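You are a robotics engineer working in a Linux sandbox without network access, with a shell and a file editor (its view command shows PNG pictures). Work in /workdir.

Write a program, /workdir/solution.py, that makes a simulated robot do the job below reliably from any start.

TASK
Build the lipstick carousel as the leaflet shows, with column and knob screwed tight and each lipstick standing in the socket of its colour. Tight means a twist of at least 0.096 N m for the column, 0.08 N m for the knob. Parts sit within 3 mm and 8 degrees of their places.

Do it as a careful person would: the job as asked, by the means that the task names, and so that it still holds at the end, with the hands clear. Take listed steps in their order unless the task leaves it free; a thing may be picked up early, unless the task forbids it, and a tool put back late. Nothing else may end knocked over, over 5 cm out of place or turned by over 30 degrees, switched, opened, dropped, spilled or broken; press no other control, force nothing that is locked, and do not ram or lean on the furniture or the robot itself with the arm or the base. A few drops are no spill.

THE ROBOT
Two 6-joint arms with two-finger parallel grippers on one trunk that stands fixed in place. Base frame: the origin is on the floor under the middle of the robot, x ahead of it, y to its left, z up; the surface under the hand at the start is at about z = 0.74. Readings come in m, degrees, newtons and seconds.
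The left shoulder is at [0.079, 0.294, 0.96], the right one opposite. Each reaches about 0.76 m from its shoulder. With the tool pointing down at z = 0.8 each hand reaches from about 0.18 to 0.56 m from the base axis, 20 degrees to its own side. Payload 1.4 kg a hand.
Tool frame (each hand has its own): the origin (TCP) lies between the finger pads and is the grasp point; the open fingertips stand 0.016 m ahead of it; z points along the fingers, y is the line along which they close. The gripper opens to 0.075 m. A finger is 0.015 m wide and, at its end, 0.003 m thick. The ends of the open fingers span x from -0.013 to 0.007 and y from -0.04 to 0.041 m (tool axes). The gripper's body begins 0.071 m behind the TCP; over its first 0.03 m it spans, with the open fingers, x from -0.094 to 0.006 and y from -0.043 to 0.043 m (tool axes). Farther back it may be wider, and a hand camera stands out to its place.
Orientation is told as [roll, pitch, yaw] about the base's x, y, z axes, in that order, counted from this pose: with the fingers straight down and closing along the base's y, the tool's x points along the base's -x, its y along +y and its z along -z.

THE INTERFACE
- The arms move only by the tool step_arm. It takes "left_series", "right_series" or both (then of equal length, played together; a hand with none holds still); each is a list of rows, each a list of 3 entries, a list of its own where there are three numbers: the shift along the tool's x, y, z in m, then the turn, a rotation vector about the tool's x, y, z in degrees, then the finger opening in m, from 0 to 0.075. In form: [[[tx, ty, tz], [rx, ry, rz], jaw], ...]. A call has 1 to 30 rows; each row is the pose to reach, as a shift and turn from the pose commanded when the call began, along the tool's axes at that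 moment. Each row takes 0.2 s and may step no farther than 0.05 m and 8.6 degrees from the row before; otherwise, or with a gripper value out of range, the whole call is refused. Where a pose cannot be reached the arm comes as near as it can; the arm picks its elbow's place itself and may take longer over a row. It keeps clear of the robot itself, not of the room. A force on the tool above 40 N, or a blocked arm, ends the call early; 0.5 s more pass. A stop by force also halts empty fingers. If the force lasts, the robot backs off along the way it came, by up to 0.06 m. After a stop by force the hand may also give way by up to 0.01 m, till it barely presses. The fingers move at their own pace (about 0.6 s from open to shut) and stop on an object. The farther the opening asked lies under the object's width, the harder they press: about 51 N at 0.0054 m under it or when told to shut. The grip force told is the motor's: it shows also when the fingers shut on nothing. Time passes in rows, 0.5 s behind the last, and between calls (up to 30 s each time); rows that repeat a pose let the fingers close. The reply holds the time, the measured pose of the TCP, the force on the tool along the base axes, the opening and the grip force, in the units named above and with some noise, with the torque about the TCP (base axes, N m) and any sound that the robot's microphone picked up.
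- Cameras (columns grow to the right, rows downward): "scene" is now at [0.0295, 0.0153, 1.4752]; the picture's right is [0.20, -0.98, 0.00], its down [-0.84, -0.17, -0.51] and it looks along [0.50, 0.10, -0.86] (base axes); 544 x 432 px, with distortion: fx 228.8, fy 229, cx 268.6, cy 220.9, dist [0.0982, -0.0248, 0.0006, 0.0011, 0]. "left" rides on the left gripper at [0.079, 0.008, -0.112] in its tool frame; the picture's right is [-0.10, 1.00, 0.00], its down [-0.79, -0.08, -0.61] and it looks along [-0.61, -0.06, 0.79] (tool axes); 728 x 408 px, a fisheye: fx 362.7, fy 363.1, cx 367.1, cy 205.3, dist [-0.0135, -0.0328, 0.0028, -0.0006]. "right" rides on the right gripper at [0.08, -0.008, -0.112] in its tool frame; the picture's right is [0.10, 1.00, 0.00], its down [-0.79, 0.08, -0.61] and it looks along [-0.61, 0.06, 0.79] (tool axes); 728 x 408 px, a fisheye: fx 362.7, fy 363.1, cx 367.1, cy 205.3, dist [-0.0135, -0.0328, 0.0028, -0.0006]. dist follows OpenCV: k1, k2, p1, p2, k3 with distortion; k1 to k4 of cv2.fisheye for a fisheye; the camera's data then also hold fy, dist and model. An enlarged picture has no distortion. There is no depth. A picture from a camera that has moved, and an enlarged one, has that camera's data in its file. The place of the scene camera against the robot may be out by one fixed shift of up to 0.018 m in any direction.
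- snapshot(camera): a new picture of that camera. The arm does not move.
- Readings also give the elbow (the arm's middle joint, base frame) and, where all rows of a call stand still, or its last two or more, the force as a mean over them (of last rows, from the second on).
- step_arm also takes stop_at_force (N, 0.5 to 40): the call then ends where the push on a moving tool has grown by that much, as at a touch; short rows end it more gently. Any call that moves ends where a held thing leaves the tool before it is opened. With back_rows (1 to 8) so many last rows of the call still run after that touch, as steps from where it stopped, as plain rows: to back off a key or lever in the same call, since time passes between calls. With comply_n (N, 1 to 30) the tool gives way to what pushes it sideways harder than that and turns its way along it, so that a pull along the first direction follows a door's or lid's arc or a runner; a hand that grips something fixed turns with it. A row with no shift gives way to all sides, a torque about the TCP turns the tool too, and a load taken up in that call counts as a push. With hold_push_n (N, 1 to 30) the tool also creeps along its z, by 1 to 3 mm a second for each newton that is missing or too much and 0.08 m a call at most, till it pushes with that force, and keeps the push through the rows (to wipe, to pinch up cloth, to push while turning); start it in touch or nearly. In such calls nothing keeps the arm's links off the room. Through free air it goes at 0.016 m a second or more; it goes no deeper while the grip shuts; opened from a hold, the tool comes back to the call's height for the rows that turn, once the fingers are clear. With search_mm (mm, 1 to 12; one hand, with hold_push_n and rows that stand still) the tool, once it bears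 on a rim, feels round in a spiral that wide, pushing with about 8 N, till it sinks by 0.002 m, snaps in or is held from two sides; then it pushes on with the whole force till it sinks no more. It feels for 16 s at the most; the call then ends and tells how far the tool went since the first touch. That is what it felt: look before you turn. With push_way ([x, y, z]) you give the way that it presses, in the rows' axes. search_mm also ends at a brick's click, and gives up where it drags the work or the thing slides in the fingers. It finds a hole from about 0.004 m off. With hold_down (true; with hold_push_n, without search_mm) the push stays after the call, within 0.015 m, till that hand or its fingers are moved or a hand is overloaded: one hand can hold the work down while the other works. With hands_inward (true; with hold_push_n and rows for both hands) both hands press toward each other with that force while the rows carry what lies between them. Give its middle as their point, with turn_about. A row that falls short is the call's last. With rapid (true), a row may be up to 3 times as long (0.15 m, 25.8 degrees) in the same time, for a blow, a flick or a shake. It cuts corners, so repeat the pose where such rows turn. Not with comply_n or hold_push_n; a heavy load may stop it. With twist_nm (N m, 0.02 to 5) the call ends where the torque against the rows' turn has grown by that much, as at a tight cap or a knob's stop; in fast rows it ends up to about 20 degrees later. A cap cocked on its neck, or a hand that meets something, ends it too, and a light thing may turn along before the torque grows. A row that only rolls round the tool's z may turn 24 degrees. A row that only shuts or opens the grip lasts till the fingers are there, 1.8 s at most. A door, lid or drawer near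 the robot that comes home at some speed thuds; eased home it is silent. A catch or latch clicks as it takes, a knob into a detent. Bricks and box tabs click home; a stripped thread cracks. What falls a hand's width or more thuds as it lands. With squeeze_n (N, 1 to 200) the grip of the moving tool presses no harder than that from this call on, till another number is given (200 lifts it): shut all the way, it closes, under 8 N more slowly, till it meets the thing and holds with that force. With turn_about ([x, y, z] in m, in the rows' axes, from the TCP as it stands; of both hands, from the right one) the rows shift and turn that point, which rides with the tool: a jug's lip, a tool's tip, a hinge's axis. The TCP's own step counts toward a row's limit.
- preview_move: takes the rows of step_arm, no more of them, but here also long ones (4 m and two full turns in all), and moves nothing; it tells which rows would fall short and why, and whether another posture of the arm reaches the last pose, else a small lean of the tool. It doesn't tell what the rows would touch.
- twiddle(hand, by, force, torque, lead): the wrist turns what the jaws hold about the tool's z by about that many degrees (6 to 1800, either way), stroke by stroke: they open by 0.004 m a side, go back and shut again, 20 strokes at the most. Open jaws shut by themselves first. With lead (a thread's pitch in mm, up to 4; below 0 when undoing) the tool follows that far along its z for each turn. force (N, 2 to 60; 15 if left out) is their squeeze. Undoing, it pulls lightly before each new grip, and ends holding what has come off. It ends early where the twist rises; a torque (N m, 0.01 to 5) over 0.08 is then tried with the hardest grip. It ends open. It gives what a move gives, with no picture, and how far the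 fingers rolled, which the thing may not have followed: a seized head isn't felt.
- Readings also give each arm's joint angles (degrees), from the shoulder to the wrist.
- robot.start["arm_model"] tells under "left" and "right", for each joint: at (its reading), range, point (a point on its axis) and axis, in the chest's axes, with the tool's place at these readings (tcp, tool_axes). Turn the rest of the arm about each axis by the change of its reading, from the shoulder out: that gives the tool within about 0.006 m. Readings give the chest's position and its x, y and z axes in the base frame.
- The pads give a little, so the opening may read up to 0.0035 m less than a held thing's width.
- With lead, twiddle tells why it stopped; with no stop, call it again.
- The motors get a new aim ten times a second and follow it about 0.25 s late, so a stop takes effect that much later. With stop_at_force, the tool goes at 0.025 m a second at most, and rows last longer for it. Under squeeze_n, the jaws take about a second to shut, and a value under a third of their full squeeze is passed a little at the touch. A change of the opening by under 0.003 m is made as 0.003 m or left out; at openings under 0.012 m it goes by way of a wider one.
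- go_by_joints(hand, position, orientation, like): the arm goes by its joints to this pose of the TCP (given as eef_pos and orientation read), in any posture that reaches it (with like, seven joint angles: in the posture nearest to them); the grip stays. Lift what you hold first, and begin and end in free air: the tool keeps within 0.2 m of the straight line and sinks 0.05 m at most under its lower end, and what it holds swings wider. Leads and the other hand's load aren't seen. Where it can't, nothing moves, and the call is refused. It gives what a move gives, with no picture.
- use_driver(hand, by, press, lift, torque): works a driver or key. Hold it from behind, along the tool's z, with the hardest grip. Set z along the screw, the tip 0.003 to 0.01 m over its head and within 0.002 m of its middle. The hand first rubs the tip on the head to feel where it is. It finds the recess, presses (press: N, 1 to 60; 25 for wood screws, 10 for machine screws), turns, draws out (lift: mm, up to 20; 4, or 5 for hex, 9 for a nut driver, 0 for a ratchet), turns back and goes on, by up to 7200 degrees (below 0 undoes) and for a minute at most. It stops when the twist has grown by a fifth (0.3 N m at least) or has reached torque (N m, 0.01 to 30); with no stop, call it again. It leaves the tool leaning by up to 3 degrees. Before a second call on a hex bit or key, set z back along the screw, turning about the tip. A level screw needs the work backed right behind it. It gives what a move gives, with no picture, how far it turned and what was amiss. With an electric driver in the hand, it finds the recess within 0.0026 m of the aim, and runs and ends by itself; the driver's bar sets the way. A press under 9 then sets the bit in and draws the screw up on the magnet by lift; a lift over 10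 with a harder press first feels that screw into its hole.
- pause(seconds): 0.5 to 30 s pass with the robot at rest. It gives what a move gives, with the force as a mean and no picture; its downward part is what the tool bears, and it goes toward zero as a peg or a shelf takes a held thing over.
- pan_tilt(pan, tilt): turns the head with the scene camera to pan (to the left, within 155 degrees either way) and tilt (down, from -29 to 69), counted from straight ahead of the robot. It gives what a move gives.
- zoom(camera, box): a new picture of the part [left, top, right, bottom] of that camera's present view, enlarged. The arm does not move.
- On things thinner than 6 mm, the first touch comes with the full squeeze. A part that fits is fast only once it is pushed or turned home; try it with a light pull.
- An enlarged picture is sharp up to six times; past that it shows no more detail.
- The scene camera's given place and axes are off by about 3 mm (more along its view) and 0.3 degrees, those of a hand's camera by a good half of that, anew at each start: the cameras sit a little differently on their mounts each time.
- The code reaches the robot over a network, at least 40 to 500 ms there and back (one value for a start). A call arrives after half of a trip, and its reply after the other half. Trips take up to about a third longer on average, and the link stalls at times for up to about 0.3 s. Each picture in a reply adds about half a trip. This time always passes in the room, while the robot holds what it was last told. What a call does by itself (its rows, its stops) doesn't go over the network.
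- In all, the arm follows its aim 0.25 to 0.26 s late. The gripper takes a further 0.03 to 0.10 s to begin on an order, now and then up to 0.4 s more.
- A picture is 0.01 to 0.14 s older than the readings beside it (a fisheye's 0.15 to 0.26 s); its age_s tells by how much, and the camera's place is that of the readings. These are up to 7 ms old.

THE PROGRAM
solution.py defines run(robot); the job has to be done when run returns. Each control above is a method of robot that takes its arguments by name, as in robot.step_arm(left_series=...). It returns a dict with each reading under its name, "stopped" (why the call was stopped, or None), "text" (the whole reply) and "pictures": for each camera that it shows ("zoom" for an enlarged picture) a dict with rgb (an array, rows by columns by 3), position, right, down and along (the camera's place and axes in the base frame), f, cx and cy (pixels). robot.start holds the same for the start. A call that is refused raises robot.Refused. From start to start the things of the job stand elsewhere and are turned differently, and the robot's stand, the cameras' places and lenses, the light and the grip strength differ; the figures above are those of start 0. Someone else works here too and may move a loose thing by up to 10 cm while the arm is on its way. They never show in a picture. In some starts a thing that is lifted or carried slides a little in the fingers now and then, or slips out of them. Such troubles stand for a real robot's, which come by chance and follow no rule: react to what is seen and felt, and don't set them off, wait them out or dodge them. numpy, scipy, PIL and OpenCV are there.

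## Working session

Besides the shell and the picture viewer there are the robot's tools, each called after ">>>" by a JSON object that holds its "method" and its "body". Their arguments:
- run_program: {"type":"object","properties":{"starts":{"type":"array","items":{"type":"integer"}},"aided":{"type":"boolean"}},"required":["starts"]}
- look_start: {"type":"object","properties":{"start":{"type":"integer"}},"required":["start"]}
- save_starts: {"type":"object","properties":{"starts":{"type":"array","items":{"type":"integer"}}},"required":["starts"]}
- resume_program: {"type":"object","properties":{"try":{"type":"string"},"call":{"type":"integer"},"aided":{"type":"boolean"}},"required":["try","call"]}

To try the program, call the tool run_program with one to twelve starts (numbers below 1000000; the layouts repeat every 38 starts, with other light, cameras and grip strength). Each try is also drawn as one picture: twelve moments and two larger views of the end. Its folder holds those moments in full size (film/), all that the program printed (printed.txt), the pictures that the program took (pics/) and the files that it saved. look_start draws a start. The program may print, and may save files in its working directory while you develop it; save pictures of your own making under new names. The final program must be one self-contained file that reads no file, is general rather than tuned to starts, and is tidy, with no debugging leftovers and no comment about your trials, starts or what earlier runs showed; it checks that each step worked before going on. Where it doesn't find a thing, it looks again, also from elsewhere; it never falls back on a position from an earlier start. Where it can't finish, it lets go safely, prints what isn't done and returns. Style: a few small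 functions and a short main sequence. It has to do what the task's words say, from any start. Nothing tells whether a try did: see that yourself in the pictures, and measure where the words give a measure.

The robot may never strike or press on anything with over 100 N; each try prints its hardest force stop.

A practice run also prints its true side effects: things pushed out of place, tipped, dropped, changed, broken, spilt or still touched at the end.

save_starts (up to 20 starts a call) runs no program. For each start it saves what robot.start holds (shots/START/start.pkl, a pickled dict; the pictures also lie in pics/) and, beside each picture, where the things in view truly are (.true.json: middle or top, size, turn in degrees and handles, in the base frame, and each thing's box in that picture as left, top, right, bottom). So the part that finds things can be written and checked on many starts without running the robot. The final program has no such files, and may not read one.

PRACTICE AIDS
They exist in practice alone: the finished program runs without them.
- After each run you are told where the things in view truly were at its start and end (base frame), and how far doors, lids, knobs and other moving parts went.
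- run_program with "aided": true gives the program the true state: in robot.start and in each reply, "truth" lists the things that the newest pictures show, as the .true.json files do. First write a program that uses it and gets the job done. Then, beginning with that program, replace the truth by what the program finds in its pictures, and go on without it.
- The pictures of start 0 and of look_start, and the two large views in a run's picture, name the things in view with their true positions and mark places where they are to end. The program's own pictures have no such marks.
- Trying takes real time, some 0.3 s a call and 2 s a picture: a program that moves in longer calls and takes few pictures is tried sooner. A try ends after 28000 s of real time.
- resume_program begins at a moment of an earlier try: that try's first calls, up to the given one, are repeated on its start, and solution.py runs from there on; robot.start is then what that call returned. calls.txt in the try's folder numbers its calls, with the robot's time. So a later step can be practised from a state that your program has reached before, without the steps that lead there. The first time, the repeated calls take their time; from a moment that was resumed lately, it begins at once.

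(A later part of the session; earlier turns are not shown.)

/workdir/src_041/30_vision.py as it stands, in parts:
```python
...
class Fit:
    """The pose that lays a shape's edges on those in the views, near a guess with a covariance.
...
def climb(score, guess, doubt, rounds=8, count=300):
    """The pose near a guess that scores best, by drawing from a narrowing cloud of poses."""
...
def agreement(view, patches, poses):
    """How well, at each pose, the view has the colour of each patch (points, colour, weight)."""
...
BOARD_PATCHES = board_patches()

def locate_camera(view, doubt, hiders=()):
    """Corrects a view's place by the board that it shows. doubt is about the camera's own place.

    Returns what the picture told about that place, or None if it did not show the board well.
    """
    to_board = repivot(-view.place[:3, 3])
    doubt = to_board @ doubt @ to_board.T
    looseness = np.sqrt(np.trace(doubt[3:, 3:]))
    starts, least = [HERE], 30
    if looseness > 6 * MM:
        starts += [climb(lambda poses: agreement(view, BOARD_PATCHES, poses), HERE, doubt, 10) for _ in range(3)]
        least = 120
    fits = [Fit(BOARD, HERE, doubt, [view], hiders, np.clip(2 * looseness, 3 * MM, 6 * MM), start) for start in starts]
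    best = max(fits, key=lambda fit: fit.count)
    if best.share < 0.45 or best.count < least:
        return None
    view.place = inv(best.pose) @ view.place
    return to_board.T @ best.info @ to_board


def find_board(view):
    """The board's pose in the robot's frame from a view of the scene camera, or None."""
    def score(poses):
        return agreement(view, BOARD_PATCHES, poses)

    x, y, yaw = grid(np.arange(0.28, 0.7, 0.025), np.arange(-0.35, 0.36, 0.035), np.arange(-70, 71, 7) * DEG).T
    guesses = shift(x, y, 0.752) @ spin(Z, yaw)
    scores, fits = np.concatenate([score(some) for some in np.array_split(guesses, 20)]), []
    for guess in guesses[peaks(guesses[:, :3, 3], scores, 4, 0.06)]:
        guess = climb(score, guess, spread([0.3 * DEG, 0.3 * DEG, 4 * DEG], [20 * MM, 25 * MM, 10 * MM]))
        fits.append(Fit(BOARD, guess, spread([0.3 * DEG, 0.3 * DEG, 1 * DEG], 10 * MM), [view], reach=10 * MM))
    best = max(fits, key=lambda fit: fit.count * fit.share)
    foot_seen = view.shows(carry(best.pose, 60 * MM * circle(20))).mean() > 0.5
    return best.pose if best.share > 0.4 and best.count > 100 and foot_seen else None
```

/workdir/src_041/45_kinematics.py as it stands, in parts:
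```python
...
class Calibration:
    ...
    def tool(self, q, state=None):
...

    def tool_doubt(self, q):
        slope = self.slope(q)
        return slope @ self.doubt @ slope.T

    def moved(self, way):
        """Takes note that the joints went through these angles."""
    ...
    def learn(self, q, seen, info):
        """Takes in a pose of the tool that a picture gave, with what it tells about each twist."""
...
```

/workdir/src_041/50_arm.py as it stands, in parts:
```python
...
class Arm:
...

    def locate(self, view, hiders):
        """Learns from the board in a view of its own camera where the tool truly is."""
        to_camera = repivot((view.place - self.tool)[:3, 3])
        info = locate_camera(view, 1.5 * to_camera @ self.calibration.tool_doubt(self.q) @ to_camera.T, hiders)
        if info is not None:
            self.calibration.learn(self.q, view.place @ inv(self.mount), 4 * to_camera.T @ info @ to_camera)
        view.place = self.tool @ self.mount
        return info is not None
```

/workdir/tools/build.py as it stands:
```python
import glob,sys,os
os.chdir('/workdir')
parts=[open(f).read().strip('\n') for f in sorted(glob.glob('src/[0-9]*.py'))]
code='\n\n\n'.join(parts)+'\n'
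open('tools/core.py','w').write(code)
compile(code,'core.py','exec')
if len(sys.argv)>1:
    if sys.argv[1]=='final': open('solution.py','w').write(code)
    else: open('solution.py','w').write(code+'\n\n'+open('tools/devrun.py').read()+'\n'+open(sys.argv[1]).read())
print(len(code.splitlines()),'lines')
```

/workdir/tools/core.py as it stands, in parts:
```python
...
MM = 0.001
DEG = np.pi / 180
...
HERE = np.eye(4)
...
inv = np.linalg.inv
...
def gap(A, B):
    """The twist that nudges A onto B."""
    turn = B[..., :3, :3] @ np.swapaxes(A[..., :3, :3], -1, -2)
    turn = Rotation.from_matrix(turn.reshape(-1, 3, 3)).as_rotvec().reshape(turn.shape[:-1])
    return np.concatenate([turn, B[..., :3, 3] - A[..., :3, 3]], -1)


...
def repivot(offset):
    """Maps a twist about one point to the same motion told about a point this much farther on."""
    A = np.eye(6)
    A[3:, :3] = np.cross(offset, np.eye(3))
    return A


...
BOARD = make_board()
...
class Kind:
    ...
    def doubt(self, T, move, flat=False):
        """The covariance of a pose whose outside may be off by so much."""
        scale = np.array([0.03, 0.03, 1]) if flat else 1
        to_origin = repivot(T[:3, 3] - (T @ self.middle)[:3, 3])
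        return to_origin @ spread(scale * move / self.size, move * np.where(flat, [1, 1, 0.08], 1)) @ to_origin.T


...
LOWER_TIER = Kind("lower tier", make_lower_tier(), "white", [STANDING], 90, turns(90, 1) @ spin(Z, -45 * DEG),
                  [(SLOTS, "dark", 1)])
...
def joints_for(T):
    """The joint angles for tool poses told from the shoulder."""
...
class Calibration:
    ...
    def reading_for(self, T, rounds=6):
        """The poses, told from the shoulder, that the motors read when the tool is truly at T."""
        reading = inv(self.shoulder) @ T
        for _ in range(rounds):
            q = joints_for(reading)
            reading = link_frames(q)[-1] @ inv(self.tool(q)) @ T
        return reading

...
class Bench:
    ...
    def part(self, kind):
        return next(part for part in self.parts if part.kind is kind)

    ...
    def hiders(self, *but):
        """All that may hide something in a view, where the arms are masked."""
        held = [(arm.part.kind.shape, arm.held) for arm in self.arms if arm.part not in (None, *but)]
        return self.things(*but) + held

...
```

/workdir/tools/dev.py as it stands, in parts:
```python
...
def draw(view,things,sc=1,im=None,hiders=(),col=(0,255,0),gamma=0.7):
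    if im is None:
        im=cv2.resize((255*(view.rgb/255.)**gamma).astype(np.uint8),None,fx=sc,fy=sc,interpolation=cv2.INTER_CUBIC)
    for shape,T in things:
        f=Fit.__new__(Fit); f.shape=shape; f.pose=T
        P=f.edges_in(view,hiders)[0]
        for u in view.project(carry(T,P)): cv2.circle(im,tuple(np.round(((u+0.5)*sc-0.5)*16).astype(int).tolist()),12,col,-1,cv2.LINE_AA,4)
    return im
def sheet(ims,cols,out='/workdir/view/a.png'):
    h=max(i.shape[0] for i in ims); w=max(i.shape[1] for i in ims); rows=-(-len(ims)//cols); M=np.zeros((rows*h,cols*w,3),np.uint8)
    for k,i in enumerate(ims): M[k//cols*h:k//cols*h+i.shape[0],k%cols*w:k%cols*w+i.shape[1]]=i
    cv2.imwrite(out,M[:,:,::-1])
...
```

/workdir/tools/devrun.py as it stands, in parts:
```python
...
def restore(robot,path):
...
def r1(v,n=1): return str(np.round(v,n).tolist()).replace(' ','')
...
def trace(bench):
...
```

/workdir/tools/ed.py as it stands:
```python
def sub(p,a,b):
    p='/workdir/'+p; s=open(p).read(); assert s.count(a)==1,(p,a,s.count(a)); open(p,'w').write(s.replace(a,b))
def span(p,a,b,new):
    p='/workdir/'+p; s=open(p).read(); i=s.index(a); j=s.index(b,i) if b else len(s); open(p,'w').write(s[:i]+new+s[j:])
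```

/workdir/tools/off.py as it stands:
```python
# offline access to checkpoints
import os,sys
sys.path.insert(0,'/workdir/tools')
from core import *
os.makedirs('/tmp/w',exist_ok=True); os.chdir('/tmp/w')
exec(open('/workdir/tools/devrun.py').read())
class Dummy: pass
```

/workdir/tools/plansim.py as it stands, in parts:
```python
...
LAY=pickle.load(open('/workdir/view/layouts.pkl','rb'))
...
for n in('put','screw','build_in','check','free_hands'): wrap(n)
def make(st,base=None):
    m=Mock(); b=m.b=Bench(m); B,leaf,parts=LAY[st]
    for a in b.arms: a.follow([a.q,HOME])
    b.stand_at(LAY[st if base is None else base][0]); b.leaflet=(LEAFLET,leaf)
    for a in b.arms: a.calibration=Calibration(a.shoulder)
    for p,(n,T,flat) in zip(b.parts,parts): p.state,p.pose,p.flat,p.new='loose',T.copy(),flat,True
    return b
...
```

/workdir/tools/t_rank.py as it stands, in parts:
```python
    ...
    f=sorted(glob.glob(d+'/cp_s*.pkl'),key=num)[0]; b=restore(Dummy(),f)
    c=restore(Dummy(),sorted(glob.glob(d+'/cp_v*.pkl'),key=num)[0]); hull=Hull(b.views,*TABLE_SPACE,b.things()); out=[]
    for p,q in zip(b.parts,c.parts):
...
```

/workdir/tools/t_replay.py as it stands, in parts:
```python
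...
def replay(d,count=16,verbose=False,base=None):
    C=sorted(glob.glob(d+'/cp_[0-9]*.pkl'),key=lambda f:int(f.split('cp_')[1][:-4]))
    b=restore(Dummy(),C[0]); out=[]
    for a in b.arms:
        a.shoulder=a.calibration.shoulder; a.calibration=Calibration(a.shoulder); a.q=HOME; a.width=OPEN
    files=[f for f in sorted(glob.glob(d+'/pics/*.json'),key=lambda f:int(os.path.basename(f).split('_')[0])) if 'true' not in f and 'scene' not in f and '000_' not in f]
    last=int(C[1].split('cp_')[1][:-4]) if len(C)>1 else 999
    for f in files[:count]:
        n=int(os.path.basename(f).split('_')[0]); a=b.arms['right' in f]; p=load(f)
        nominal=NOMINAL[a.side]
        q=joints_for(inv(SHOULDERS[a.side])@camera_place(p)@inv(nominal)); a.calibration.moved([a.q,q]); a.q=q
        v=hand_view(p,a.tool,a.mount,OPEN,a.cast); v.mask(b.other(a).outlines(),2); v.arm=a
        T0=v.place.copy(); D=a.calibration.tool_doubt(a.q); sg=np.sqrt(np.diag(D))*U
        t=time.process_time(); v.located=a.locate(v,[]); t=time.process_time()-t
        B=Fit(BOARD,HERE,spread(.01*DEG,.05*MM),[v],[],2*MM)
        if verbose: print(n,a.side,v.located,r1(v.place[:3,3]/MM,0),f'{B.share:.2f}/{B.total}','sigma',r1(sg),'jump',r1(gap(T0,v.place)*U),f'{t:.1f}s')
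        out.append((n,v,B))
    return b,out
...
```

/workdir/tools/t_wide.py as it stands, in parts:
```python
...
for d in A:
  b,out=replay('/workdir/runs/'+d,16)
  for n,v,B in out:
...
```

```bash
cd /workdir; export PYTHONPATH=$PYTHONPATH:/workdir/tools OMP_NUM_THREADS=1; grep -n "locate_camera\|tool_doubt" src/* tools/devrun.py tools/plansim.py; python - <<'EOF'
from ed import *
s=open('src/30_vision.py').read()
a=s.index('def locate_camera'); b=s.index('def find_board')
s=s[:a]+'''def fit_board(view, doubt, hiders):
    """The board in a view whose place has this doubt, told about the board's origin.

    The fit is good if it is enough to place the view by.
    """
    looseness = np.sqrt(np.trace(doubt[3:, 3:]))
    start, least = HERE, 30
    if looseness > 6 * MM:
        starts = [climb(lambda poses: agreement(view, BOARD_PATCHES, poses), HERE, doubt, 10) for _ in range(2)]
        fits = [Fit(BOARD, HERE, doubt, [view], hiders, reach * MM, T) for T in [HERE, *starts] for reach in (6, 13)]
        start, least = max(fits, key=lambda fit: fit.count).pose, 90
    fit = Fit(BOARD, HERE, doubt, [view], hiders, np.clip(2 * looseness, 3 * MM, 6 * MM), start)
    fit.good = fit.share > 0.45 and fit.count > least
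    return fit


'''+s[b:]
open('src/30_vision.py','w').write(s)
s=open('src/50_arm.py').read()
a=s.index('    def locate(')
s=s[:a]+'''    def locate(self, view, hiders):
        """Learns from the board in a view of its own camera where the tool truly is. Returns whether it did.

        If the board fits poorly, it is sought again with less trust in what was learnt before.
        """
        learnt, to_board = self.calibration, repivot(-self.tool[:3, 3])
        slope, wider = to_board @ learnt.slope(self.q), learnt.doubt + 0.1 * np.diag(learnt.DOUBT ** 2)
        fit = fit_board(view, 1.5 * slope @ learnt.doubt @ slope.T, hiders)
        if fit.share < 0.6 and fit.total > 150:
            other = fit_board(view, slope @ wider @ slope.T, hiders)
            if other.good and other.count > 1.2 * fit.count + 20:
                fit, learnt.doubt = other, wider
        if fit.good:
            learnt.learn(self.q, inv(fit.pose) @ self.tool, 4 * to_board.T @ fit.info @ to_board)
        view.place = self.tool @ self.mount
        return fit.good
'''
open('src/50_arm.py','w').write(s)
sub('src/45_kinematics.py','''    def tool_doubt(self, q):
        slope = self.slope(q)
        return slope @ self.doubt @ slope.T

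''','')
sub('tools/t_replay.py','D=a.calibration.tool_doubt(a.q)','S=a.calibration.slope(a.q); D=S@a.calibration.doubt@S.T')
EOF
python tools/build.py; python tools/t_replay.py 28 043_start121;  python tools/t_replay.py 24 043_start83
```

```text
src/30_vision.py:267:def locate_camera(view, doubt, hiders=()):
src/45_kinematics.py:87:    def tool_doubt(self, q):
src/50_arm.py:212:        info = locate_camera(view, 1.5 * to_camera @ self.calibration.tool_doubt(self.q) @ to_camera.T, hiders)
2392 lines
7 left True [-233.0,1.0,234.0] 0.75/471 sigma [2.6,3.1,2.7,16.9,16.9,18.0] jump [-2.0,-4.1,0.7,-2.2,-21.5,5.2] 0.9s
11 left True [-173.0,107.0,236.0] 0.70/469 sigma [0.2,0.2,0.1,1.2,1.3,1.2] jump [-0.1,-0.1,0.1,-0.6,0.0,-0.7] 0.1s
15 left True [-238.0,-49.0,228.0] 0.66/520 sigma [0.1,0.2,0.1,0.8,0.9,0.8] jump [-0.1,0.2,-0.0,-0.1,-0.3,-0.1] 0.1s
20 right True [-2.0,-204.0,306.0] 0.95/346 sigma [2.9,2.7,2.7,15.7,16.5,14.4] jump [-2.5,-0.6,-1.7,-1.8,-8.3,13.4] 0.8s
25 right True [132.0,-113.0,292.0] 0.82/482 sigma [0.2,0.2,0.1,1.4,1.4,1.4] jump [-0.0,0.1,0.1,-0.5,0.9,-0.5] 0.1s
29 right True [50.0,-116.0,255.0] 0.93/204 sigma [0.2,0.2,0.1,1.5,2.0,1.7] jump [-0.1,0.1,-0.0,-1.8,2.0,0.5] 0.0s
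33 right True [14.0,-216.0,255.0] 0.85/265 sigma [0.3,0.2,0.1,1.2,1.7,1.6] jump [-0.1,-0.1,-0.1,0.8,-0.1,-0.0] 0.0s
37 right True [20.0,-456.0,254.0] 0.72/351 sigma [0.3,0.4,0.1,2.4,1.2,1.6] jump [1.2,0.5,0.0,-1.6,1.0,-2.7] 0.9s
41 right True [52.0,-299.0,254.0] 0.92/371 sigma [0.2,0.2,0.1,1.5,1.3,1.1] jump [-0.2,-0.3,-0.1,2.1,0.0,0.5] 0.1s
47 left True [-242.0,62.0,255.0] 0.72/270 sigma [0.2,0.2,0.1,1.2,0.9,1.1] jump [-0.1,-0.3,0.4,0.6,0.3,0.5] 0.0s
51 left True [-263.0,170.0,254.0] 0.60/421 sigma [0.2,0.1,0.1,1.1,1.1,1.0] jump [-0.2,0.1,-0.2,-2.1,-0.7,-0.7] 0.1s
55 left True [-278.0,203.0,277.0] 0.70/191 sigma [0.1,0.1,0.1,0.9,1.0,0.7] jump [0.1,0.1,0.0,0.3,0.4,-0.2] 0.0s
58 left True [-224.0,263.0,242.0] 0.60/199 sigma [0.1,0.1,0.1,0.9,0.8,1.0] jump [-0.0,0.2,-0.0,-1.6,0.2,-1.2] 0.6s
62 left True [-171.0,171.0,203.0] 0.55/451 sigma [0.1,0.1,0.1,0.6,0.5,0.5] jump [-0.0,0.0,-0.2,-1.3,-0.9,0.3] 0.8s
67 right True [-134.0,-198.0,271.0] 0.84/511 sigma [0.2,0.2,0.1,1.0,1.1,0.9] jump [-0.1,-0.2,-0.0,-0.0,-0.7,0.2] 0.1s
71 right True [-73.0,-343.0,286.0] 0.73/370 sigma [0.1,0.2,0.1,0.9,0.7,0.7] jump [0.1,-0.2,-0.0,1.0,0.7,-0.7] 0.0s
75 right True [-39.0,-180.0,269.0] 0.83/144 sigma [0.1,0.2,0.1,1.1,1.0,0.8] jump [0.0,0.1,-0.0,-0.3,-0.9,-0.2] 0.0s
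79 right True [138.0,-231.0,258.0] 0.65/116 sigma [0.1,0.2,0.1,1.0,0.9,0.7] jump [0.2,0.1,0.0,0.6,0.2,-0.1] 0.0s
83 right True [-161.0,-75.0,263.0] 0.91/292 sigma [0.1,0.1,0.1,0.8,0.9,0.7] jump [0.0,-0.3,0.1,-0.3,0.5,0.7] 0.0s
88 right False [-68.0,-525.0,296.0] 0.15/65 sigma [0.1,0.2,0.1,1.0,0.8,0.8] jump [0.0,0.0,0.0,0.0,0.0,0.0] 0.0s
92 right True [94.0,-143.0,278.0] 0.88/251 sigma [0.2,0.1,0.1,0.9,0.8,1.1] jump [0.0,-0.0,0.1,-0.2,0.2,-0.8] 0.0s
95 right True [-16.0,-141.0,278.0] 0.75/160 sigma [0.1,0.1,0.1,0.8,0.8,0.7] jump [0.0,-0.1,-0.0,0.4,0.3,0.4] 0.0s
100 right True [-24.0,-424.0,279.0] 0.87/486 sigma [0.1,0.1,0.1,0.7,0.7,0.6] jump [0.1,0.1,-0.1,-0.6,-0.6,0.0] 0.0s
103 right True [56.0,-346.0,279.0] 0.92/339 sigma [0.1,0.1,0.1,0.6,0.5,0.5] jump [-0.0,-0.0,-0.0,0.0,0.2,-0.2] 0.0s
108 left True [-264.0,17.0,248.0] 0.69/458 sigma [0.1,0.1,0.1,0.7,0.6,0.7] jump [0.0,-0.0,0.1,0.6,0.3,0.0] 0.0s
111 left True [-253.0,-11.0,249.0] 0.80/434 sigma [0.1,0.1,0.1,0.7,0.8,0.6] jump [0.0,0.1,-0.1,-0.3,-0.3,-0.1] 0.0s
114 left True [-249.0,187.0,252.0] 0.67/94 sigma [0.1,0.1,0.1,0.6,0.7,0.6] jump [0.1,-0.0,0.0,0.2,0.4,0.4] 0.0s
118 left True [-184.0,155.0,220.0] 0.61/161 sigma [0.1,0.1,0.1,0.6,0.6,0.6] jump [-0.0,-0.0,-0.1,-0.5,-1.4,0.5] 0.0s
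043_start121 l75 l70 l66 r95 r82 r93 r85 r72 r92 l72 l60 l70 l60 l55 r84 r73 r83 r65 r91 r15! r88 r75 r87 r92 l69 l80 l67 l61
8 left True [-234.0,17.0,229.0] 0.79/467 sigma [2.5,3.1,2.7,16.9,16.8,17.8] jump [-1.9,-3.9,0.6,-2.5,-4.3,-0.6] 0.6s
12 left True [-168.0,126.0,230.0] 0.82/449 sigma [0.2,0.2,0.1,1.6,1.2,1.6] jump [0.0,-0.0,0.0,-1.1,0.3,-0.8] 0.0s
17 right True [-3.0,-188.0,300.0] 0.95/306 sigma [2.9,2.7,2.7,15.7,16.5,14.5] jump [-2.7,-0.5,-1.8,-2.3,7.8,7.7] 0.5s
21 right True [-150.0,-80.0,291.0] 0.92/394 sigma [0.2,0.2,0.1,1.6,1.5,0.9] jump [-0.3,-0.1,0.0,-0.5,0.7,0.5] 0.0s
25 right True [20.0,-93.0,255.0] 0.81/191 sigma [0.2,0.2,0.1,1.2,2.2,2.5] jump [0.1,0.1,0.0,-1.1,1.6,0.9] 0.0s
29 right True [1.0,-249.0,255.0] 0.81/350 sigma [0.3,0.2,0.1,1.4,1.8,1.7] jump [0.1,-0.1,0.1,0.4,0.1,-0.3] 0.0s
33 right True [-2.0,-428.0,256.0] 0.81/573 sigma [0.3,0.3,0.1,2.3,1.2,1.5] jump [1.1,0.2,-0.1,-1.5,-0.1,-2.0] 0.1s
37 right True [53.0,-299.0,254.0] 0.93/361 sigma [0.1,0.1,0.1,0.6,0.6,0.6] jump [0.0,-0.0,-0.0,0.1,0.4,-0.4] 0.0s
42 left True [-237.0,68.0,256.0] 0.87/283 sigma [0.2,0.3,0.1,1.1,0.9,1.2] jump [-0.2,-0.1,0.1,1.4,-0.7,0.1] 0.0s
46 left True [-166.0,8.0,233.0] 0.68/189 sigma [0.2,0.2,0.1,1.7,1.7,0.8] jump [-0.2,-0.0,0.1,-1.3,-1.7,0.7] 0.0s
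51 left True [-277.0,268.0,229.0] 0.66/202 sigma [0.2,0.2,0.1,1.1,1.1,1.1] jump [-0.1,0.1,-0.1,-5.0,-2.6,-3.1] 0.5s
56 left True [-257.0,352.0,178.0] 0.52/479 sigma [0.2,0.2,0.2,1.4,1.2,1.2] jump [0.1,-0.5,0.3,6.7,-3.7,-0.7] 0.6s
62 left True [-175.0,180.0,195.0] 0.75/463 sigma [0.2,0.2,0.1,1.6,1.4,1.5] jump [0.0,0.6,-0.3,-10.3,4.5,0.3] 0.7s
67 right True [-126.0,-259.0,267.0] 0.80/408 sigma [0.1,0.2,0.1,1.0,0.8,0.8] jump [0.1,0.1,-0.0,-0.2,0.2,-0.1] 0.0s
72 left True [-260.0,346.0,201.0] 0.61/520 sigma [0.2,0.2,0.1,1.4,1.3,1.3] jump [0.2,-0.2,0.4,6.8,2.9,3.2] 0.9s
76 left True [-176.0,163.0,195.0] 0.55/110 sigma [0.2,0.3,0.1,1.1,1.5,1.2] jump [-0.1,0.1,-0.1,2.3,-0.1,-0.2] 0.0s
81 right True [-184.0,-113.0,261.0] 0.79/425 sigma [0.1,0.1,0.1,0.8,0.9,0.6] jump [0.0,-0.1,0.0,0.9,-0.3,-0.2] 0.0s
86 right True [44.0,129.0,184.0] 0.78/290 sigma [0.2,0.1,0.1,0.9,0.8,1.0] jump [0.2,-0.1,0.0,-0.5,-0.9,0.8] 0.0s
97 left True [-217.0,216.0,232.0] 0.73/213 sigma [0.2,0.2,0.1,1.9,1.5,1.7] jump [0.1,-0.1,-0.2,0.5,-0.4,1.5] 0.0s
99 right True [-78.0,-8.0,216.0] 0.82/529 sigma [0.1,0.1,0.1,0.7,0.7,0.6] jump [-0.0,0.0,0.0,0.3,0.1,-0.5] 0.1s
112 left True [-216.0,216.0,232.0] 0.72/497 sigma [0.0,0.1,0.1,0.3,0.4,0.6] jump [-0.0,-0.0,-0.0,0.0,-0.2,-0.2] 0.1s
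114 right True [-66.0,-7.0,203.0] 0.87/517 sigma [0.1,0.1,0.1,0.4,0.3,0.3] jump [0.0,-0.0,-0.0,0.2,0.3,-0.2] 0.1s
119 left False [-174.0,290.0,79.0] 0.03/87 sigma [0.2,0.2,0.1,1.9,1.3,1.3] jump [0.0,0.0,0.0,0.0,0.0,0.0] 0.0s
129 right True [-65.0,-243.0,208.0] 0.60/248 sigma [0.2,0.1,0.1,0.8,1.5,0.8] jump [-0.0,-0.1,-0.0,0.5,0.9,-0.1] 0.8s
/043_start83 l79 l82 r95 r92 r81 r81 r81 r93 l87 l68 l66 l52 l75 r80 l61 l55 r79 r78 l73 r82 l72 r87 l3! r60
```

```bash
cd /workdir; export PYTHONPATH=$PYTHONPATH:/workdir/tools OMP_NUM_THREADS=1; cat > tools/t_alarm.py <<'EOF'
from off import *
import glob,time
N=collections.Counter()
for d in [d for a in sys.argv[1:] for d in sorted(glob.glob('/workdir/runs/'+a))]:
  for f in sorted(glob.glob(d+'/cp_v*.pkl'),key=lambda f:int(f.split('cp_v')[1][:-4])):
    b=restore(Dummy(),f)
    for v in b.views[-2:]:
        a=v.arm; T=v.place@inv(a.mount); L=a.calibration; q=joints_for(L.reading_for(T)); S=repivot(-T[:3,3])@L.slope(q); H=b.hiders()[2:]
        fit=fit_board(v,S@(L.doubt+.001*np.diag(L.DOUBT**2))@S.T,H); N['all']+=1; N['good']+=fit.good
        if fit.share<.6 and fit.total>100:
            o=fit_board(v,S@(L.doubt+.1*np.diag(L.DOUBT**2))@S.T,H); N['tried',fit.total>150]+=1
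            if o.good and o.count>1.1*fit.count+10: print(f[14:],a.side,v.located,f'{fit.share:.2f}/{fit.total} -> {o.share:.2f}/{o.total}',o.count>1.2*fit.count+20,r1(gap(T,inv(o.pose)@T)*U),flush=True)
print(N)
EOF
(timeout 570 python tools/t_alarm.py '043*' '041*' '038*' > /tmp/a.txt 2>&1 &  timeout 570 python tools/t_alarm.py '040*' '039*' '037*' > /tmp/b.txt 2>&1; wait); cat /tmp/a.txt /tmp/b.txt | cut -c1-200
```

```text
043_start121/cp_v116.pkl left True 0.54/489 -> 0.71/472 False [0.9,-0.6,0.5,-2.7,-5.5,-1.4]
043_start121/cp_v130.pkl left True 0.54/481 -> 0.71/468 True [0.9,-0.5,0.5,-3.0,-6.0,-0.9]
038_start16/cp_v226.pkl left False 0.24/212 -> 0.90/222 True [-0.1,0.2,-0.1,-6.6,0.5,-1.9]
Counter({'all': 774, 'good': np.int64(746), ('tried', True): 4, ('tried', False): 1})
Counter({'all': 1059, 'good': np.int64(1034), ('tried', True): 1})
```

```bash
cd /workdir; export PYTHONPATH=$PYTHONPATH:/workdir/tools OMP_NUM_THREADS=1; python - <<'EOF'
from ed import *
sub('src/50_arm.py','other.count > 1.2 * fit.count + 20','other.count > 1.1 * fit.count + 20')
sub('tools/plansim.py',"def make(st,base=None):\n","M=np.diag([1.,-1,1,1]); LAY[-7]=(M@LAY[7][0]@M,)\ndef make(st,base=None):\n")
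EOF
python tools/build.py tools/xall.py; python tools/layouts.py 2>&1 | tail -26 | cut -c1-100; cp tools/core.py /tmp/core_ps.py; nohup nice python tools/plansim.py 7 3:7 9:7 12:7 15:7 20:7 7:-7 3:-7 9:-7 12:-7 20:-7 17 18 19 20 21 22 23 > /tmp/ps.txt 2>&1 &
sleep 1
```

```text
2392 lines
[0, 1, 2, 3, 4, 5, 6, 7, 8, 9, 10, 11, 12, 13, 14, 15, 16, 17, 18, 19, 20, 21, 22, 23]
0 [0.43,0.09] leaf [220.0,-20.0] -6
1 [0.48,0.04] leaf [212.0,-98.0] 12
2 [0.38,0.04] leaf [205.0,80.0] 8
3 [0.38,0.14] leaf [152.0,-73.0] 0
4 [0.48,0.04] leaf [165.0,111.0] -6
5 [0.38,-0.01] leaf [188.0,-68.0] -7
6 [0.48,0.03] leaf [171.0,-87.0] 7
7 [0.44,-0.16] leaf [216.0,27.0] 4
8 [0.38,0.09] leaf [188.0,-3.0] 4
9 [0.48,0.09] leaf [190.0,17.0] -11
10 [0.43,0.14] leaf [198.0,-15.0] 3
11 [0.53,0.09] leaf [167.0,16.0] -4
12 [0.43,0.09] leaf [182.0,-127.0] 12
13 [0.38,0.09] leaf [163.0,-14.0] 5
14 [0.43,0.09] leaf [200.0,88.0] 16
15 [0.48,-0.01] leaf [182.0,-110.0] 2
16 [0.48,0.14] leaf [144.0,-8.0] -4
17 [0.38,0.04] leaf [159.0,-78.0] -1
18 [0.38,-0.01] leaf [163.0,95.0] -10
19 [0.38,0.09] leaf [206.0,-78.0] -8
20 [0.48,0.15] leaf [182.0,-147.0] 12
21 [0.38,0.14] leaf [201.0,-99.0] -10
22 [0.48,0.14] leaf [207.0,24.0] -15
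23 [0.38,0.09] leaf [203.0,35.0] -10
```

>>> {"method": "run_program", "body": {"starts": [121,45], "aided": true}}

```text
start 121: the program crashed; ended at 281 s after 96 calls; force stops 0; side effects: carousel tray is still touched; picture: runs/044_start121/film.png
truly, at the start (base frame, m): bearing ring middle [0.51, -0.06, 0.756], turned 95.0 degrees; lower tier middle [0.681, 0.074, 0.767], turned -24.0 degrees; divider middle [0.598, -0.078, 0.782], turned -45.0 degrees; divider middle [0.577, -0.099, 0.782], turned -45.0 degrees; divider middle [0.556, -0.12, 0.782], turned -45.0 degrees; divider middle [0.535, -0.141, 0.782], turned -45.0 degrees; upper tier middle [0.296, -0.476, 0.762], turned -22.0 degrees; lipstick middle [0.293, -0.295, 0.788], turned -118.0 degrees; lipstick middle [0.444, 0.029, 0.75], turned 45.0 degrees; lipstick middle [0.224, -0.377, 0.788], turned 153.0 degrees; lipstick middle [0.337, -0.211, 0.788], turned 149.0 degrees; lipstick middle [0.199, -0.194, 0.75], turned -133.0 degrees; column middle [0.271, -0.194, 0.764], turned -9.0 degrees; knob middle [0.466, -0.278, 0.766], turned 135.0 degrees; carousel foot middle [0.438, -0.17, 0.785], turned -135.0 degrees; carousel board middle [0.438, -0.17, 0.752], turned -135.0 degrees
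truly, at the end (base frame, m): bearing ring middle [0.439, -0.17, 0.772], turned 46.0 degrees; lower tier middle [0.443, -0.177, 0.859], turned -77.0 degrees; divider middle [0.598, -0.078, 0.782], turned -45.0 degrees; divider middle [0.577, -0.099, 0.782], turned -45.0 degrees; divider middle [0.556, -0.12, 0.782], turned -45.0 degrees; divider middle [0.535, -0.141, 0.782], turned -45.0 degrees; lipstick middle [0.293, -0.295, 0.788], turned -118.0 degrees; lipstick middle [0.444, 0.029, 0.75], turned 45.0 degrees; lipstick middle [0.224, -0.377, 0.788], turned 153.0 degrees; lipstick middle [0.337, -0.211, 0.788], turned 149.0 degrees; lipstick middle [0.199, -0.194, 0.75], turned -133.0 degrees; column middle [0.271, -0.194, 0.764], turned -9.0 degrees; knob middle [0.466, -0.278, 0.766], turned 135.0 degrees; carousel foot middle [0.438, -0.17, 0.785], turned -135.0 degrees; carousel board middle [0.438, -0.17, 0.752], turned -135.0 degrees; carousel leaflet middle [0.683, -0.368, 0.873], turned -131.0 degrees
CRASH t_down(bench, arm)
    ~~~~~~~~^^^^^^^^^^^^
  File "solution.py", line 2455, in g
    try: r=f(*a,**k)
           ~^^^^^^^^
  File "solution.py", line 2191, in set_down
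    spots = np.concatenate([part.kind.alike(T) for T in stations(bench, part)])
ValueError: need at least one array to concatenate

Traceback (most recent call last):
  File "solution.py", line 2568, in run
    carry_on(Bench(Spy(robot)))
    ~~~~~~~~^^^^^^^^^^^^^^^^^^^
  File "solution.py", line 2533, in carry_on
    free_hands(bench)
    ~~~~~~~~~~^^^^^^^
  File "solution.py", line 2455, in g
    try: r=f(*a,**k)
           ~^^^^^^^^
  File "solution.py", line 2348, in free_hands
    set_down(bench, arm)
    ~~~~~~~~^^^^^^^^^^^^
  File "solution.py", line 2455, in g
    try: r=f(*a,**k)
           ~^^^^^^^^
  File "solution.py", line 2191, in set_down
    spots = np.concatenate([part.kind.alike(T) for T in stations(bench, part)])
ValueError: need at least one array to concatenate

start 45: the program crashed; ended at 225 s after 92 calls; force stops 0; side effects: carousel tray is still touched; picture: runs/044_start45/film.png
truly, at the start (base frame, m): bearing ring middle [0.51, -0.06, 0.756], turned 95.0 degrees; lower tier middle [0.681, 0.075, 0.767], turned -24.0 degrees; divider middle [0.598, -0.078, 0.782], turned -45.0 degrees; divider middle [0.577, -0.099, 0.782], turned -45.0 degrees; divider middle [0.556, -0.12, 0.782], turned -45.0 degrees; divider middle [0.535, -0.141, 0.782], turned -45.0 degrees; upper tier middle [0.296, -0.475, 0.762], turned -22.0 degrees; lipstick middle [0.294, -0.295, 0.788], turned -118.0 degrees; lipstick middle [0.444, 0.029, 0.75], turned 45.0 degrees; lipstick middle [0.224, -0.377, 0.788], turned 154.0 degrees; lipstick middle [0.337, -0.211, 0.788], turned 149.0 degrees; lipstick middle [0.199, -0.194, 0.75], turned -133.0 degrees; column middle [0.271, -0.193, 0.764], turned -9.0 degrees; knob middle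 [0.466, -0.278, 0.766], turned 135.0 degrees; carousel foot middle [0.438, -0.17, 0.785], turned -135.0 degrees; carousel board middle [0.438, -0.17, 0.752], turned -135.0 degrees
truly, at the end (base frame, m): bearing ring middle [0.423, -0.203, 0.772], turned 75.0 degrees; lower tier middle [0.454, -0.138, 0.855], turned -66.0 degrees; divider middle [0.599, -0.078, 0.782], turned -45.0 degrees; divider middle [0.579, -0.101, 0.782], turned -45.0 degrees; divider middle [0.642, -0.206, 0.77], turned 135.0 degrees; divider middle [0.534, -0.142, 0.782], turned -44.0 degrees; upper tier middle [0.296, -0.476, 0.762], turned -22.0 degrees; lipstick middle [0.293, -0.295, 0.788], turned -118.0 degrees; lipstick middle [0.444, 0.029, 0.75], turned 45.0 degrees; lipstick middle [0.224, -0.377, 0.788], turned 154.0 degrees; lipstick middle [0.337, -0.212, 0.788], turned 149.0 degrees; lipstick middle [0.199, -0.194, 0.75], turned -133.0 degrees; column middle [0.271, -0.194, 0.764], turned -9.0 degrees; knob middle [0.466, -0.278, 0.766], turned 135.0 degrees; carousel foot middle [0.423, -0.203, 0.785], turned -144.0 degrees; carousel board middle [0.438, -0.17, 0.752], turned -135.0 degrees
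CRASH t_down(bench, arm)
    ~~~~~~~~^^^^^^^^^^^^
  File "solution.py", line 2455, in g
    try: r=f(*a,**k)
           ~^^^^^^^^
  File "solution.py", line 2191, in set_down
    spots = np.concatenate([part.kind.alike(T) for T in stations(bench, part)])
ValueError: need at least one array to concatenate

Traceback (most recent call last):
  File "solution.py", line 2568, in run
    carry_on(Bench(Spy(robot)))
    ~~~~~~~~^^^^^^^^^^^^^^^^^^^
  File "solution.py", line 2533, in carry_on
    free_hands(bench)
    ~~~~~~~~~~^^^^^^^
  File "solution.py", line 2455, in g
    try: r=f(*a,**k)
           ~^^^^^^^^
  File "solution.py", line 2348, in free_hands
    set_down(bench, arm)
    ~~~~~~~~^^^^^^^^^^^^
  File "solution.py", line 2455, in g
    try: r=f(*a,**k)
           ~^^^^^^^^
  File "solution.py", line 2191, in set_down
    spots = np.concatenate([part.kind.alike(T) for T in stations(bench, part)])
ValueError: need at least one array to concatenate
```

```bash
cd /workdir; for s in 121 45; do echo == $s; grep -v creep runs/044_start$s/log.txt | cut -c1-260 | head -34; done; cat /tmp/ps.txt | cut -c1-300
```

```text
== 121
## 0 build_in bearing ring call 16 t 42
 found call 52 [('divide', 'l', '[48.0,89.0,30.0]', 0, 1), ('divide', 'l', '[48.0,119.0,30.0]', 0, 1), ('divide', 'l', '[48.0,149.0,30.0]', 0, 1), ('divide', 'l', '[48.0,179.0,30.0]', 0, 1), ('red li', 'l', '[-14.0,-191.0,36.0]', 0, 1), ('orange', 'l', '[-137.
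 take bearing ring right call 52 merit -0.8 w 48 at [0.0,0.0,19.0] tilts 7 8 from [-27.0,128.0,1.0] to [0.0,0.0,16.0] 0
   part 55 [0.0,-0.0,0.0,0.4,-0.1,-0.0] 0.87 r ([0.2, -0.5, 0.4], 0.1, 0)
   grip 66 [0.1,0.2,0.0,0.1,0.0,0.2] 0.76/117 lr ([0.6, -1.1, 0.8], 0.4, 0)
   dabs [6.1] [-0.5,-0.0,-0.0]
   let go [-0.3,0.4,-0.1,0.4,-0.5,1.4] [-1.0,0.0,0.0]
   part 80 [-0.1,0.3,0.0,0.5,0.3,0.2] 0.70 lr ([-0.1, -0.4, 0.1], 0.4, 0)
## 1 build_in lower tier call 80 t 243
 take lower tier left call 80 merit -1.3 w 28 at [-1.0,-9.0,34.0] tilts 48 48 from [-1.0,344.0,0.0] to [0.0,0.0,24.0] 0
   part 84 [-0.0,-0.0,-0.2,2.0,1.6,-2.0] 0.66 L ([1.7, 0.8, -2.0], 0.1, 0)
   TRUTH call 93 lower tier at [8.0,-1.0,107.0] t20 off 25
   carousel False [0.0,0.0,0.0] 0.81/43 [0.1,0.0] l foot[0.0,0.0,33.0]y-135t0
   grip 96 [-16.2,-13.5,6.4,9.4,-10.2,4.1] 0.74/1050 rl ([0.2, -0.6, -0.7], 20.4, 20)
 !! put call 96: the lower tier does not go in
Traceback (most recent call last):
  File "solution.py", line 2527, in carry_on
    if skip<=k<stop: bench.step=k; insist(bench,*s)
                                   ~~~~~~^^^^^^^^^^
  File "solution.py", line 2455, in g
    try: r=f(*a,**k)
           ~^^^^^^^^
  File "solution.py", line 2355, in insist
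    free_hands(bench)
    ~~~~~~~~~~^^^^^^^
  File "solution.py", line 2455, in g
    try: r=f(*a,**k)
           ~^^^^^^^^
  File "solution.py", line 2348, in free_hands
    set_down(bench, arm)
    ~~~~~~~~^^^^^^^^^^^^
  File "solution.py", line 2455, in g
    try: r=f(*a,**k)
           ~^^^^^^^^
== 45
## 0 build_in bearing ring call 15 t 37
 found call 44 [('divide', 'l', '[48.0,89.0,30.0]', 0, 1), ('divide', 'l', '[48.0,118.0,30.0]', 0, 1), ('divide', 'l', '[48.0,148.0,30.0]', 0, 1), ('divide', 'l', '[48.0,178.0,30.0]', 0, 1), ('red li', 'l', '[-14.0,-191.0,37.0]', 0, 1), ('orange', 'l', '[-136.
 take bearing ring right call 44 merit -1.0 w 48 at [1.0,0.0,19.0] tilts 16 16 from [-27.0,128.0,0.0] to [0.0,0.0,16.0] 0
   part 48 [0.0,-0.0,0.0,-0.2,-0.1,-0.0] 0.99 r ([-0.3, -0.6, 0.3], 0.0, 0)
   grip 55 [0.1,1.0,0.0,-1.3,0.2,-1.4] 0.63/86 r ([-0.5, -0.8, -0.8], 1.3, 0)
   dabs [1.5,1.4,1.5,6.4] [-0.7,1.1,0.0]
   let go [-0.2,-0.2,-0.1,0.1,0.3,0.1] [-1.0,-1.0,0.0]
   part 76 [-0.1,0.5,-0.0,0.5,0.3,0.2] 0.89 rr ([-0.0, -0.4, 0.0], 0.5, 0)
## 1 build_in lower tier call 76 t 188
 take lower tier left call 76 merit -1.2 w 28 at [-7.0,-4.0,31.0] tilts 50 50 from [-1.0,344.0,0.0] to [0.0,-0.0,24.0] 0
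   part 80 [0.0,-0.0,-0.1,3.5,-1.3,-1.6] 0.74 L ([3.9, -2.5, -1.6], 0.2, 0)
   TRUTH call 89 bearing ring at [13.0,-34.0,20.0] t0 off 36
   TRUTH call 89 lower tier at [-11.0,34.0,103.0] t29 off 20
   TRUTH call 89 divider at [170.0,119.0,18.0] t180 off 122
   carousel True [-1.2,10.3,-36.7] 0.97/74 [10.4,-36.7] l foot[13.0,-34.0,33.0]y-144t0
   grip 92 [-0.0,0.1,0.8,0.9,-0.5,0.3] 0.12/928 RL ([14.0, -15.6, -4.3], 4.0, 29)
 !! put call 92: the lower tier does not go in
Traceback (most recent call last):
  File "solution.py", line 2527, in carry_on
    if skip<=k<stop: bench.step=k; insist(bench,*s)
                                   ~~~~~~^^^^^^^^^^
  File "solution.py", line 2455, in g
    try: r=f(*a,**k)
           ~^^^^^^^^
  File "solution.py", line 2355, in insist
    free_hands(bench)
    ~~~~~~~~~~^^^^^^^
  File "solution.py", line 2455, in g
    try: r=f(*a,**k)
           ~^^^^^^^^
  File "solution.py", line 2348, in free_hands
    set_down(bench, arm)
    ~~~~~~~~^^^^^^^^^^^^
  File "solution.py", line 2455, in g
7 OK cpu 44 broR-2.8 | takes 15
3:7 FAIL the lower tier is out of reach cpu 8 NOWAY(lower tier [50,321,15]) NOASIDE(divider [48,178,30]) !!build_in:the lower tier is out of reach NOWAY(lower tier [50,321,15]) NOASIDE(divider [48,178,30]) !!build_in:the lower tier is out of reach NOWAY(lower tier [50,321,15]) NOASIDE(divider [48,17
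9:7 FAIL the upper tier is out of reach cpu 32 purR-3.4 <aside NOWAY(upper tier [-92,-305,12]) !!build_in:the upper tier is out of reach NOWAY(upper tier [-92,-305,12]) !!build_in:the upper tier is out of reach NOWAY(upper tier [-92,-305,12]) !!build_in:the upper tier is out of reach | takes 8
12:7 FAIL the upper tier is out of reach cpu 38 broR-3.3 <aside colR-3.0 NOWAY(upper tier [-77,-321,12]) !!build_in:the upper tier is out of reach NOWAY(upper tier [-77,-321,12]) !!build_in:the upper tier is out of reach NOWAY(upper tier [-77,-321,12]) !!build_in:the upper tier is out of reach | tak
15:7 FAIL the purple lipstick is out of reach cpu 52 NOWAY(purple lipstick [-33,-386,36]) NOWAY(purple lipstick [-33,-386,36]) !!build_in:the purple lipstick is out of reach NOWAY(purple lipstick [-33,-386,36]) !!build_in:the purple lipstick is out of reach NOWAY(purple lipstick [-33,-386,36]) !!bui
20:7 FAIL the pink lipstick is out of reach cpu 81 redR-6.0 <aside colL-2.9 NOWAY(pink lipstick [-114,-274,25]) NOWAY(pink lipstick [-114,-274,25]) NOWAY(pink lipstick [-114,-274,25]) !!build_in:the pink lipstick is out of reach NOWAY(pink lipstick [-114,-274,25]) !!build_in:the pink lipstick is out
7:-7 FAIL the upper tier is out of reach cpu 32 NOWAY(upper tier [115,-316,10]) !!build_in:the upper tier is out of reach NOWAY(upper tier [115,-316,10]) !!build_in:the upper tier is out of reach NOWAY(upper tier [115,-316,10]) !!build_in:the upper tier is out of reach | takes 7
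3:-7 OK cpu 34 knoL-5.2 | takes 14
9:-7 OK cpu 57 purL-3.4 <aside knoL-3.8 | takes 16
12:-7 OK cpu 69 broL-3.4 <aside colL-3.1 oraL-4.9 | takes 17
```

View /workdir/runs/044_start45/film.png

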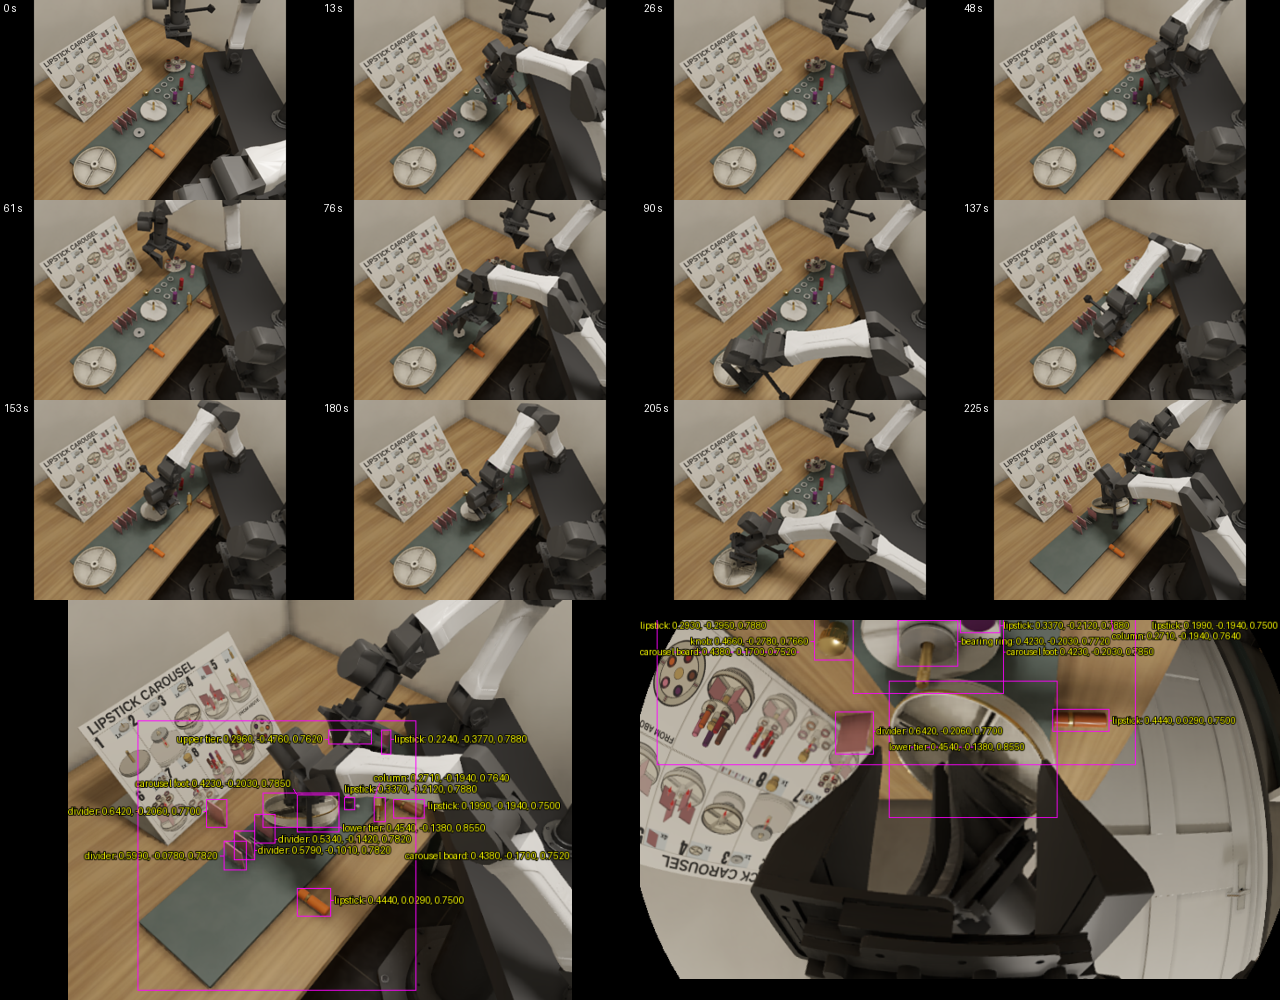

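```bash
cd /workdir; export PYTHONPATH=$PYTHONPATH:/workdir/tools OMP_NUM_THREADS=1; ls runs/044_start121 runs/044_start121/film; sed -n 78,97p runs/044_start121/calls.txt | tr '\n' ';'; echo; sed -n 74,93p runs/044_start45/calls.txt | tr '\n' ';'; cat > tools/t_44.py <<'EOF'
from off import *
import dev
ims=[]
for d,cps in (('121',('v84','v96')),('45',('v80','v92'))):
  for cp in cps:
    b=restore(Dummy(),f'/workdir/runs/044_start{d}/cp_{cp}.pkl'); p=b.part(LOWER_TIER); a=b.arms[0]
    T=a.held if a.part else p.pose
    print(d,cp,'q',r1(a.q/DEG),'tool',r1(a.tool[:3,3]/MM),'y',r1(a.tool[:3,1],2),'z',r1(a.tool[:3,2],2),'lag',r1(a.lag*U), a.part and r1(a.grip[:3,3]/MM),r1(a.width/MM))
    for v in b.views: ims.append(dev.draw(v,[(BOARD,HERE),(LOWER_TIER.shape,T)]))
dev.sheet(ims,2)
EOF
python tools/t_44.py
```

```text
runs/044_start121:
calls.txt
cp_16.pkl
cp_52.pkl
cp_80.pkl
cp_end.pkl
cp_s45.pkl
cp_v55.pkl
cp_v66.pkl
cp_v80.pkl
cp_v84.pkl
cp_v96.pkl
film
film.png
log.txt
pics
printed.txt
solution.py

runs/044_start121/film:
00_0s.png
01_14s.png
02_35s.png
03_46s.png
04_61s.png
05_78s.png
06_92s.png
07_141s.png
08_195s.png
09_219s.png
10_263s.png
11_281s.png
78 241.0 s snapshot;79 242.6 s pause;80 243.0 s snapshot;81 250.1 s step_arm;82 255.6 s step_arm;83 257.0 s pause;84 257.3 s snapshot;85 260.3 s step_arm;86 262.2 s step_arm;87 263.4 s step_arm;88 265.3 s step_arm;89 267.5 s step_arm;90 272.3 s step_arm;91 275.8 s step_arm;92 277.1 s pause;93 277.4 s snapshot;94 279.2 s pause;95 280.6 s pause;96 280.9 s snapshot;
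74 187.2 s step_arm;75 188.4 s pause;76 188.5 s snapshot;77 194.3 s step_arm;78 200.6 s step_arm;79 201.7 s pause;80 201.9 s snapshot;81 205.0 s step_arm;82 206.7 s step_arm;83 207.7 s step_arm;84 209.6 s step_arm;85 211.6 s step_arm;86 217.3 s step_arm;87 221.0 s step_arm;88 222.1 s pause;89 222.3 s snapshot;90 223.7 s pause;91 224.8 s pause;92 225.0 s snapshot;121 v84 q [-17.3,60.6,-29.5,-73.1,-9.7,-10.6] tool [-43.4,331.1,66.5] y [-0.23,0.97,-0.0] z [0.71,0.17,-0.68] lag [-0.3,-0.7,-0.2,1.3,0.6,0.3] None 40.0
121 v96 q [-43.6,60.7,-44.2,-48.3,-31.3,-39.6] tool [-3.5,10.3,120.7] y [0.73,0.68,0.03] z [0.52,-0.52,-0.68] lag [0.9,1.2,-1.2,-14.0,-5.3,-14.0] [-1.2,-8.9,32.2] 26.8
45 v80 q [-25.6,61.2,-29.2,-73.8,22.3,19.1] tool [-33.8,310.6,63.3] y [-0.75,0.66,-0.0] z [0.5,0.57,-0.65] lag [0.1,-0.4,0.3,1.1,0.2,0.5] None 40.0
45 v92 q [-43.2,55.5,-32.3,-58.8,-26.4,-33.9] tool [-3.7,22.3,114.6] y [0.64,0.76,0.06] z [0.58,-0.44,-0.68] lag [-1.2,1.2,-1.2,-9.1,-14.0,5.6] [-6.3,-3.2,30.6] 26.7
```

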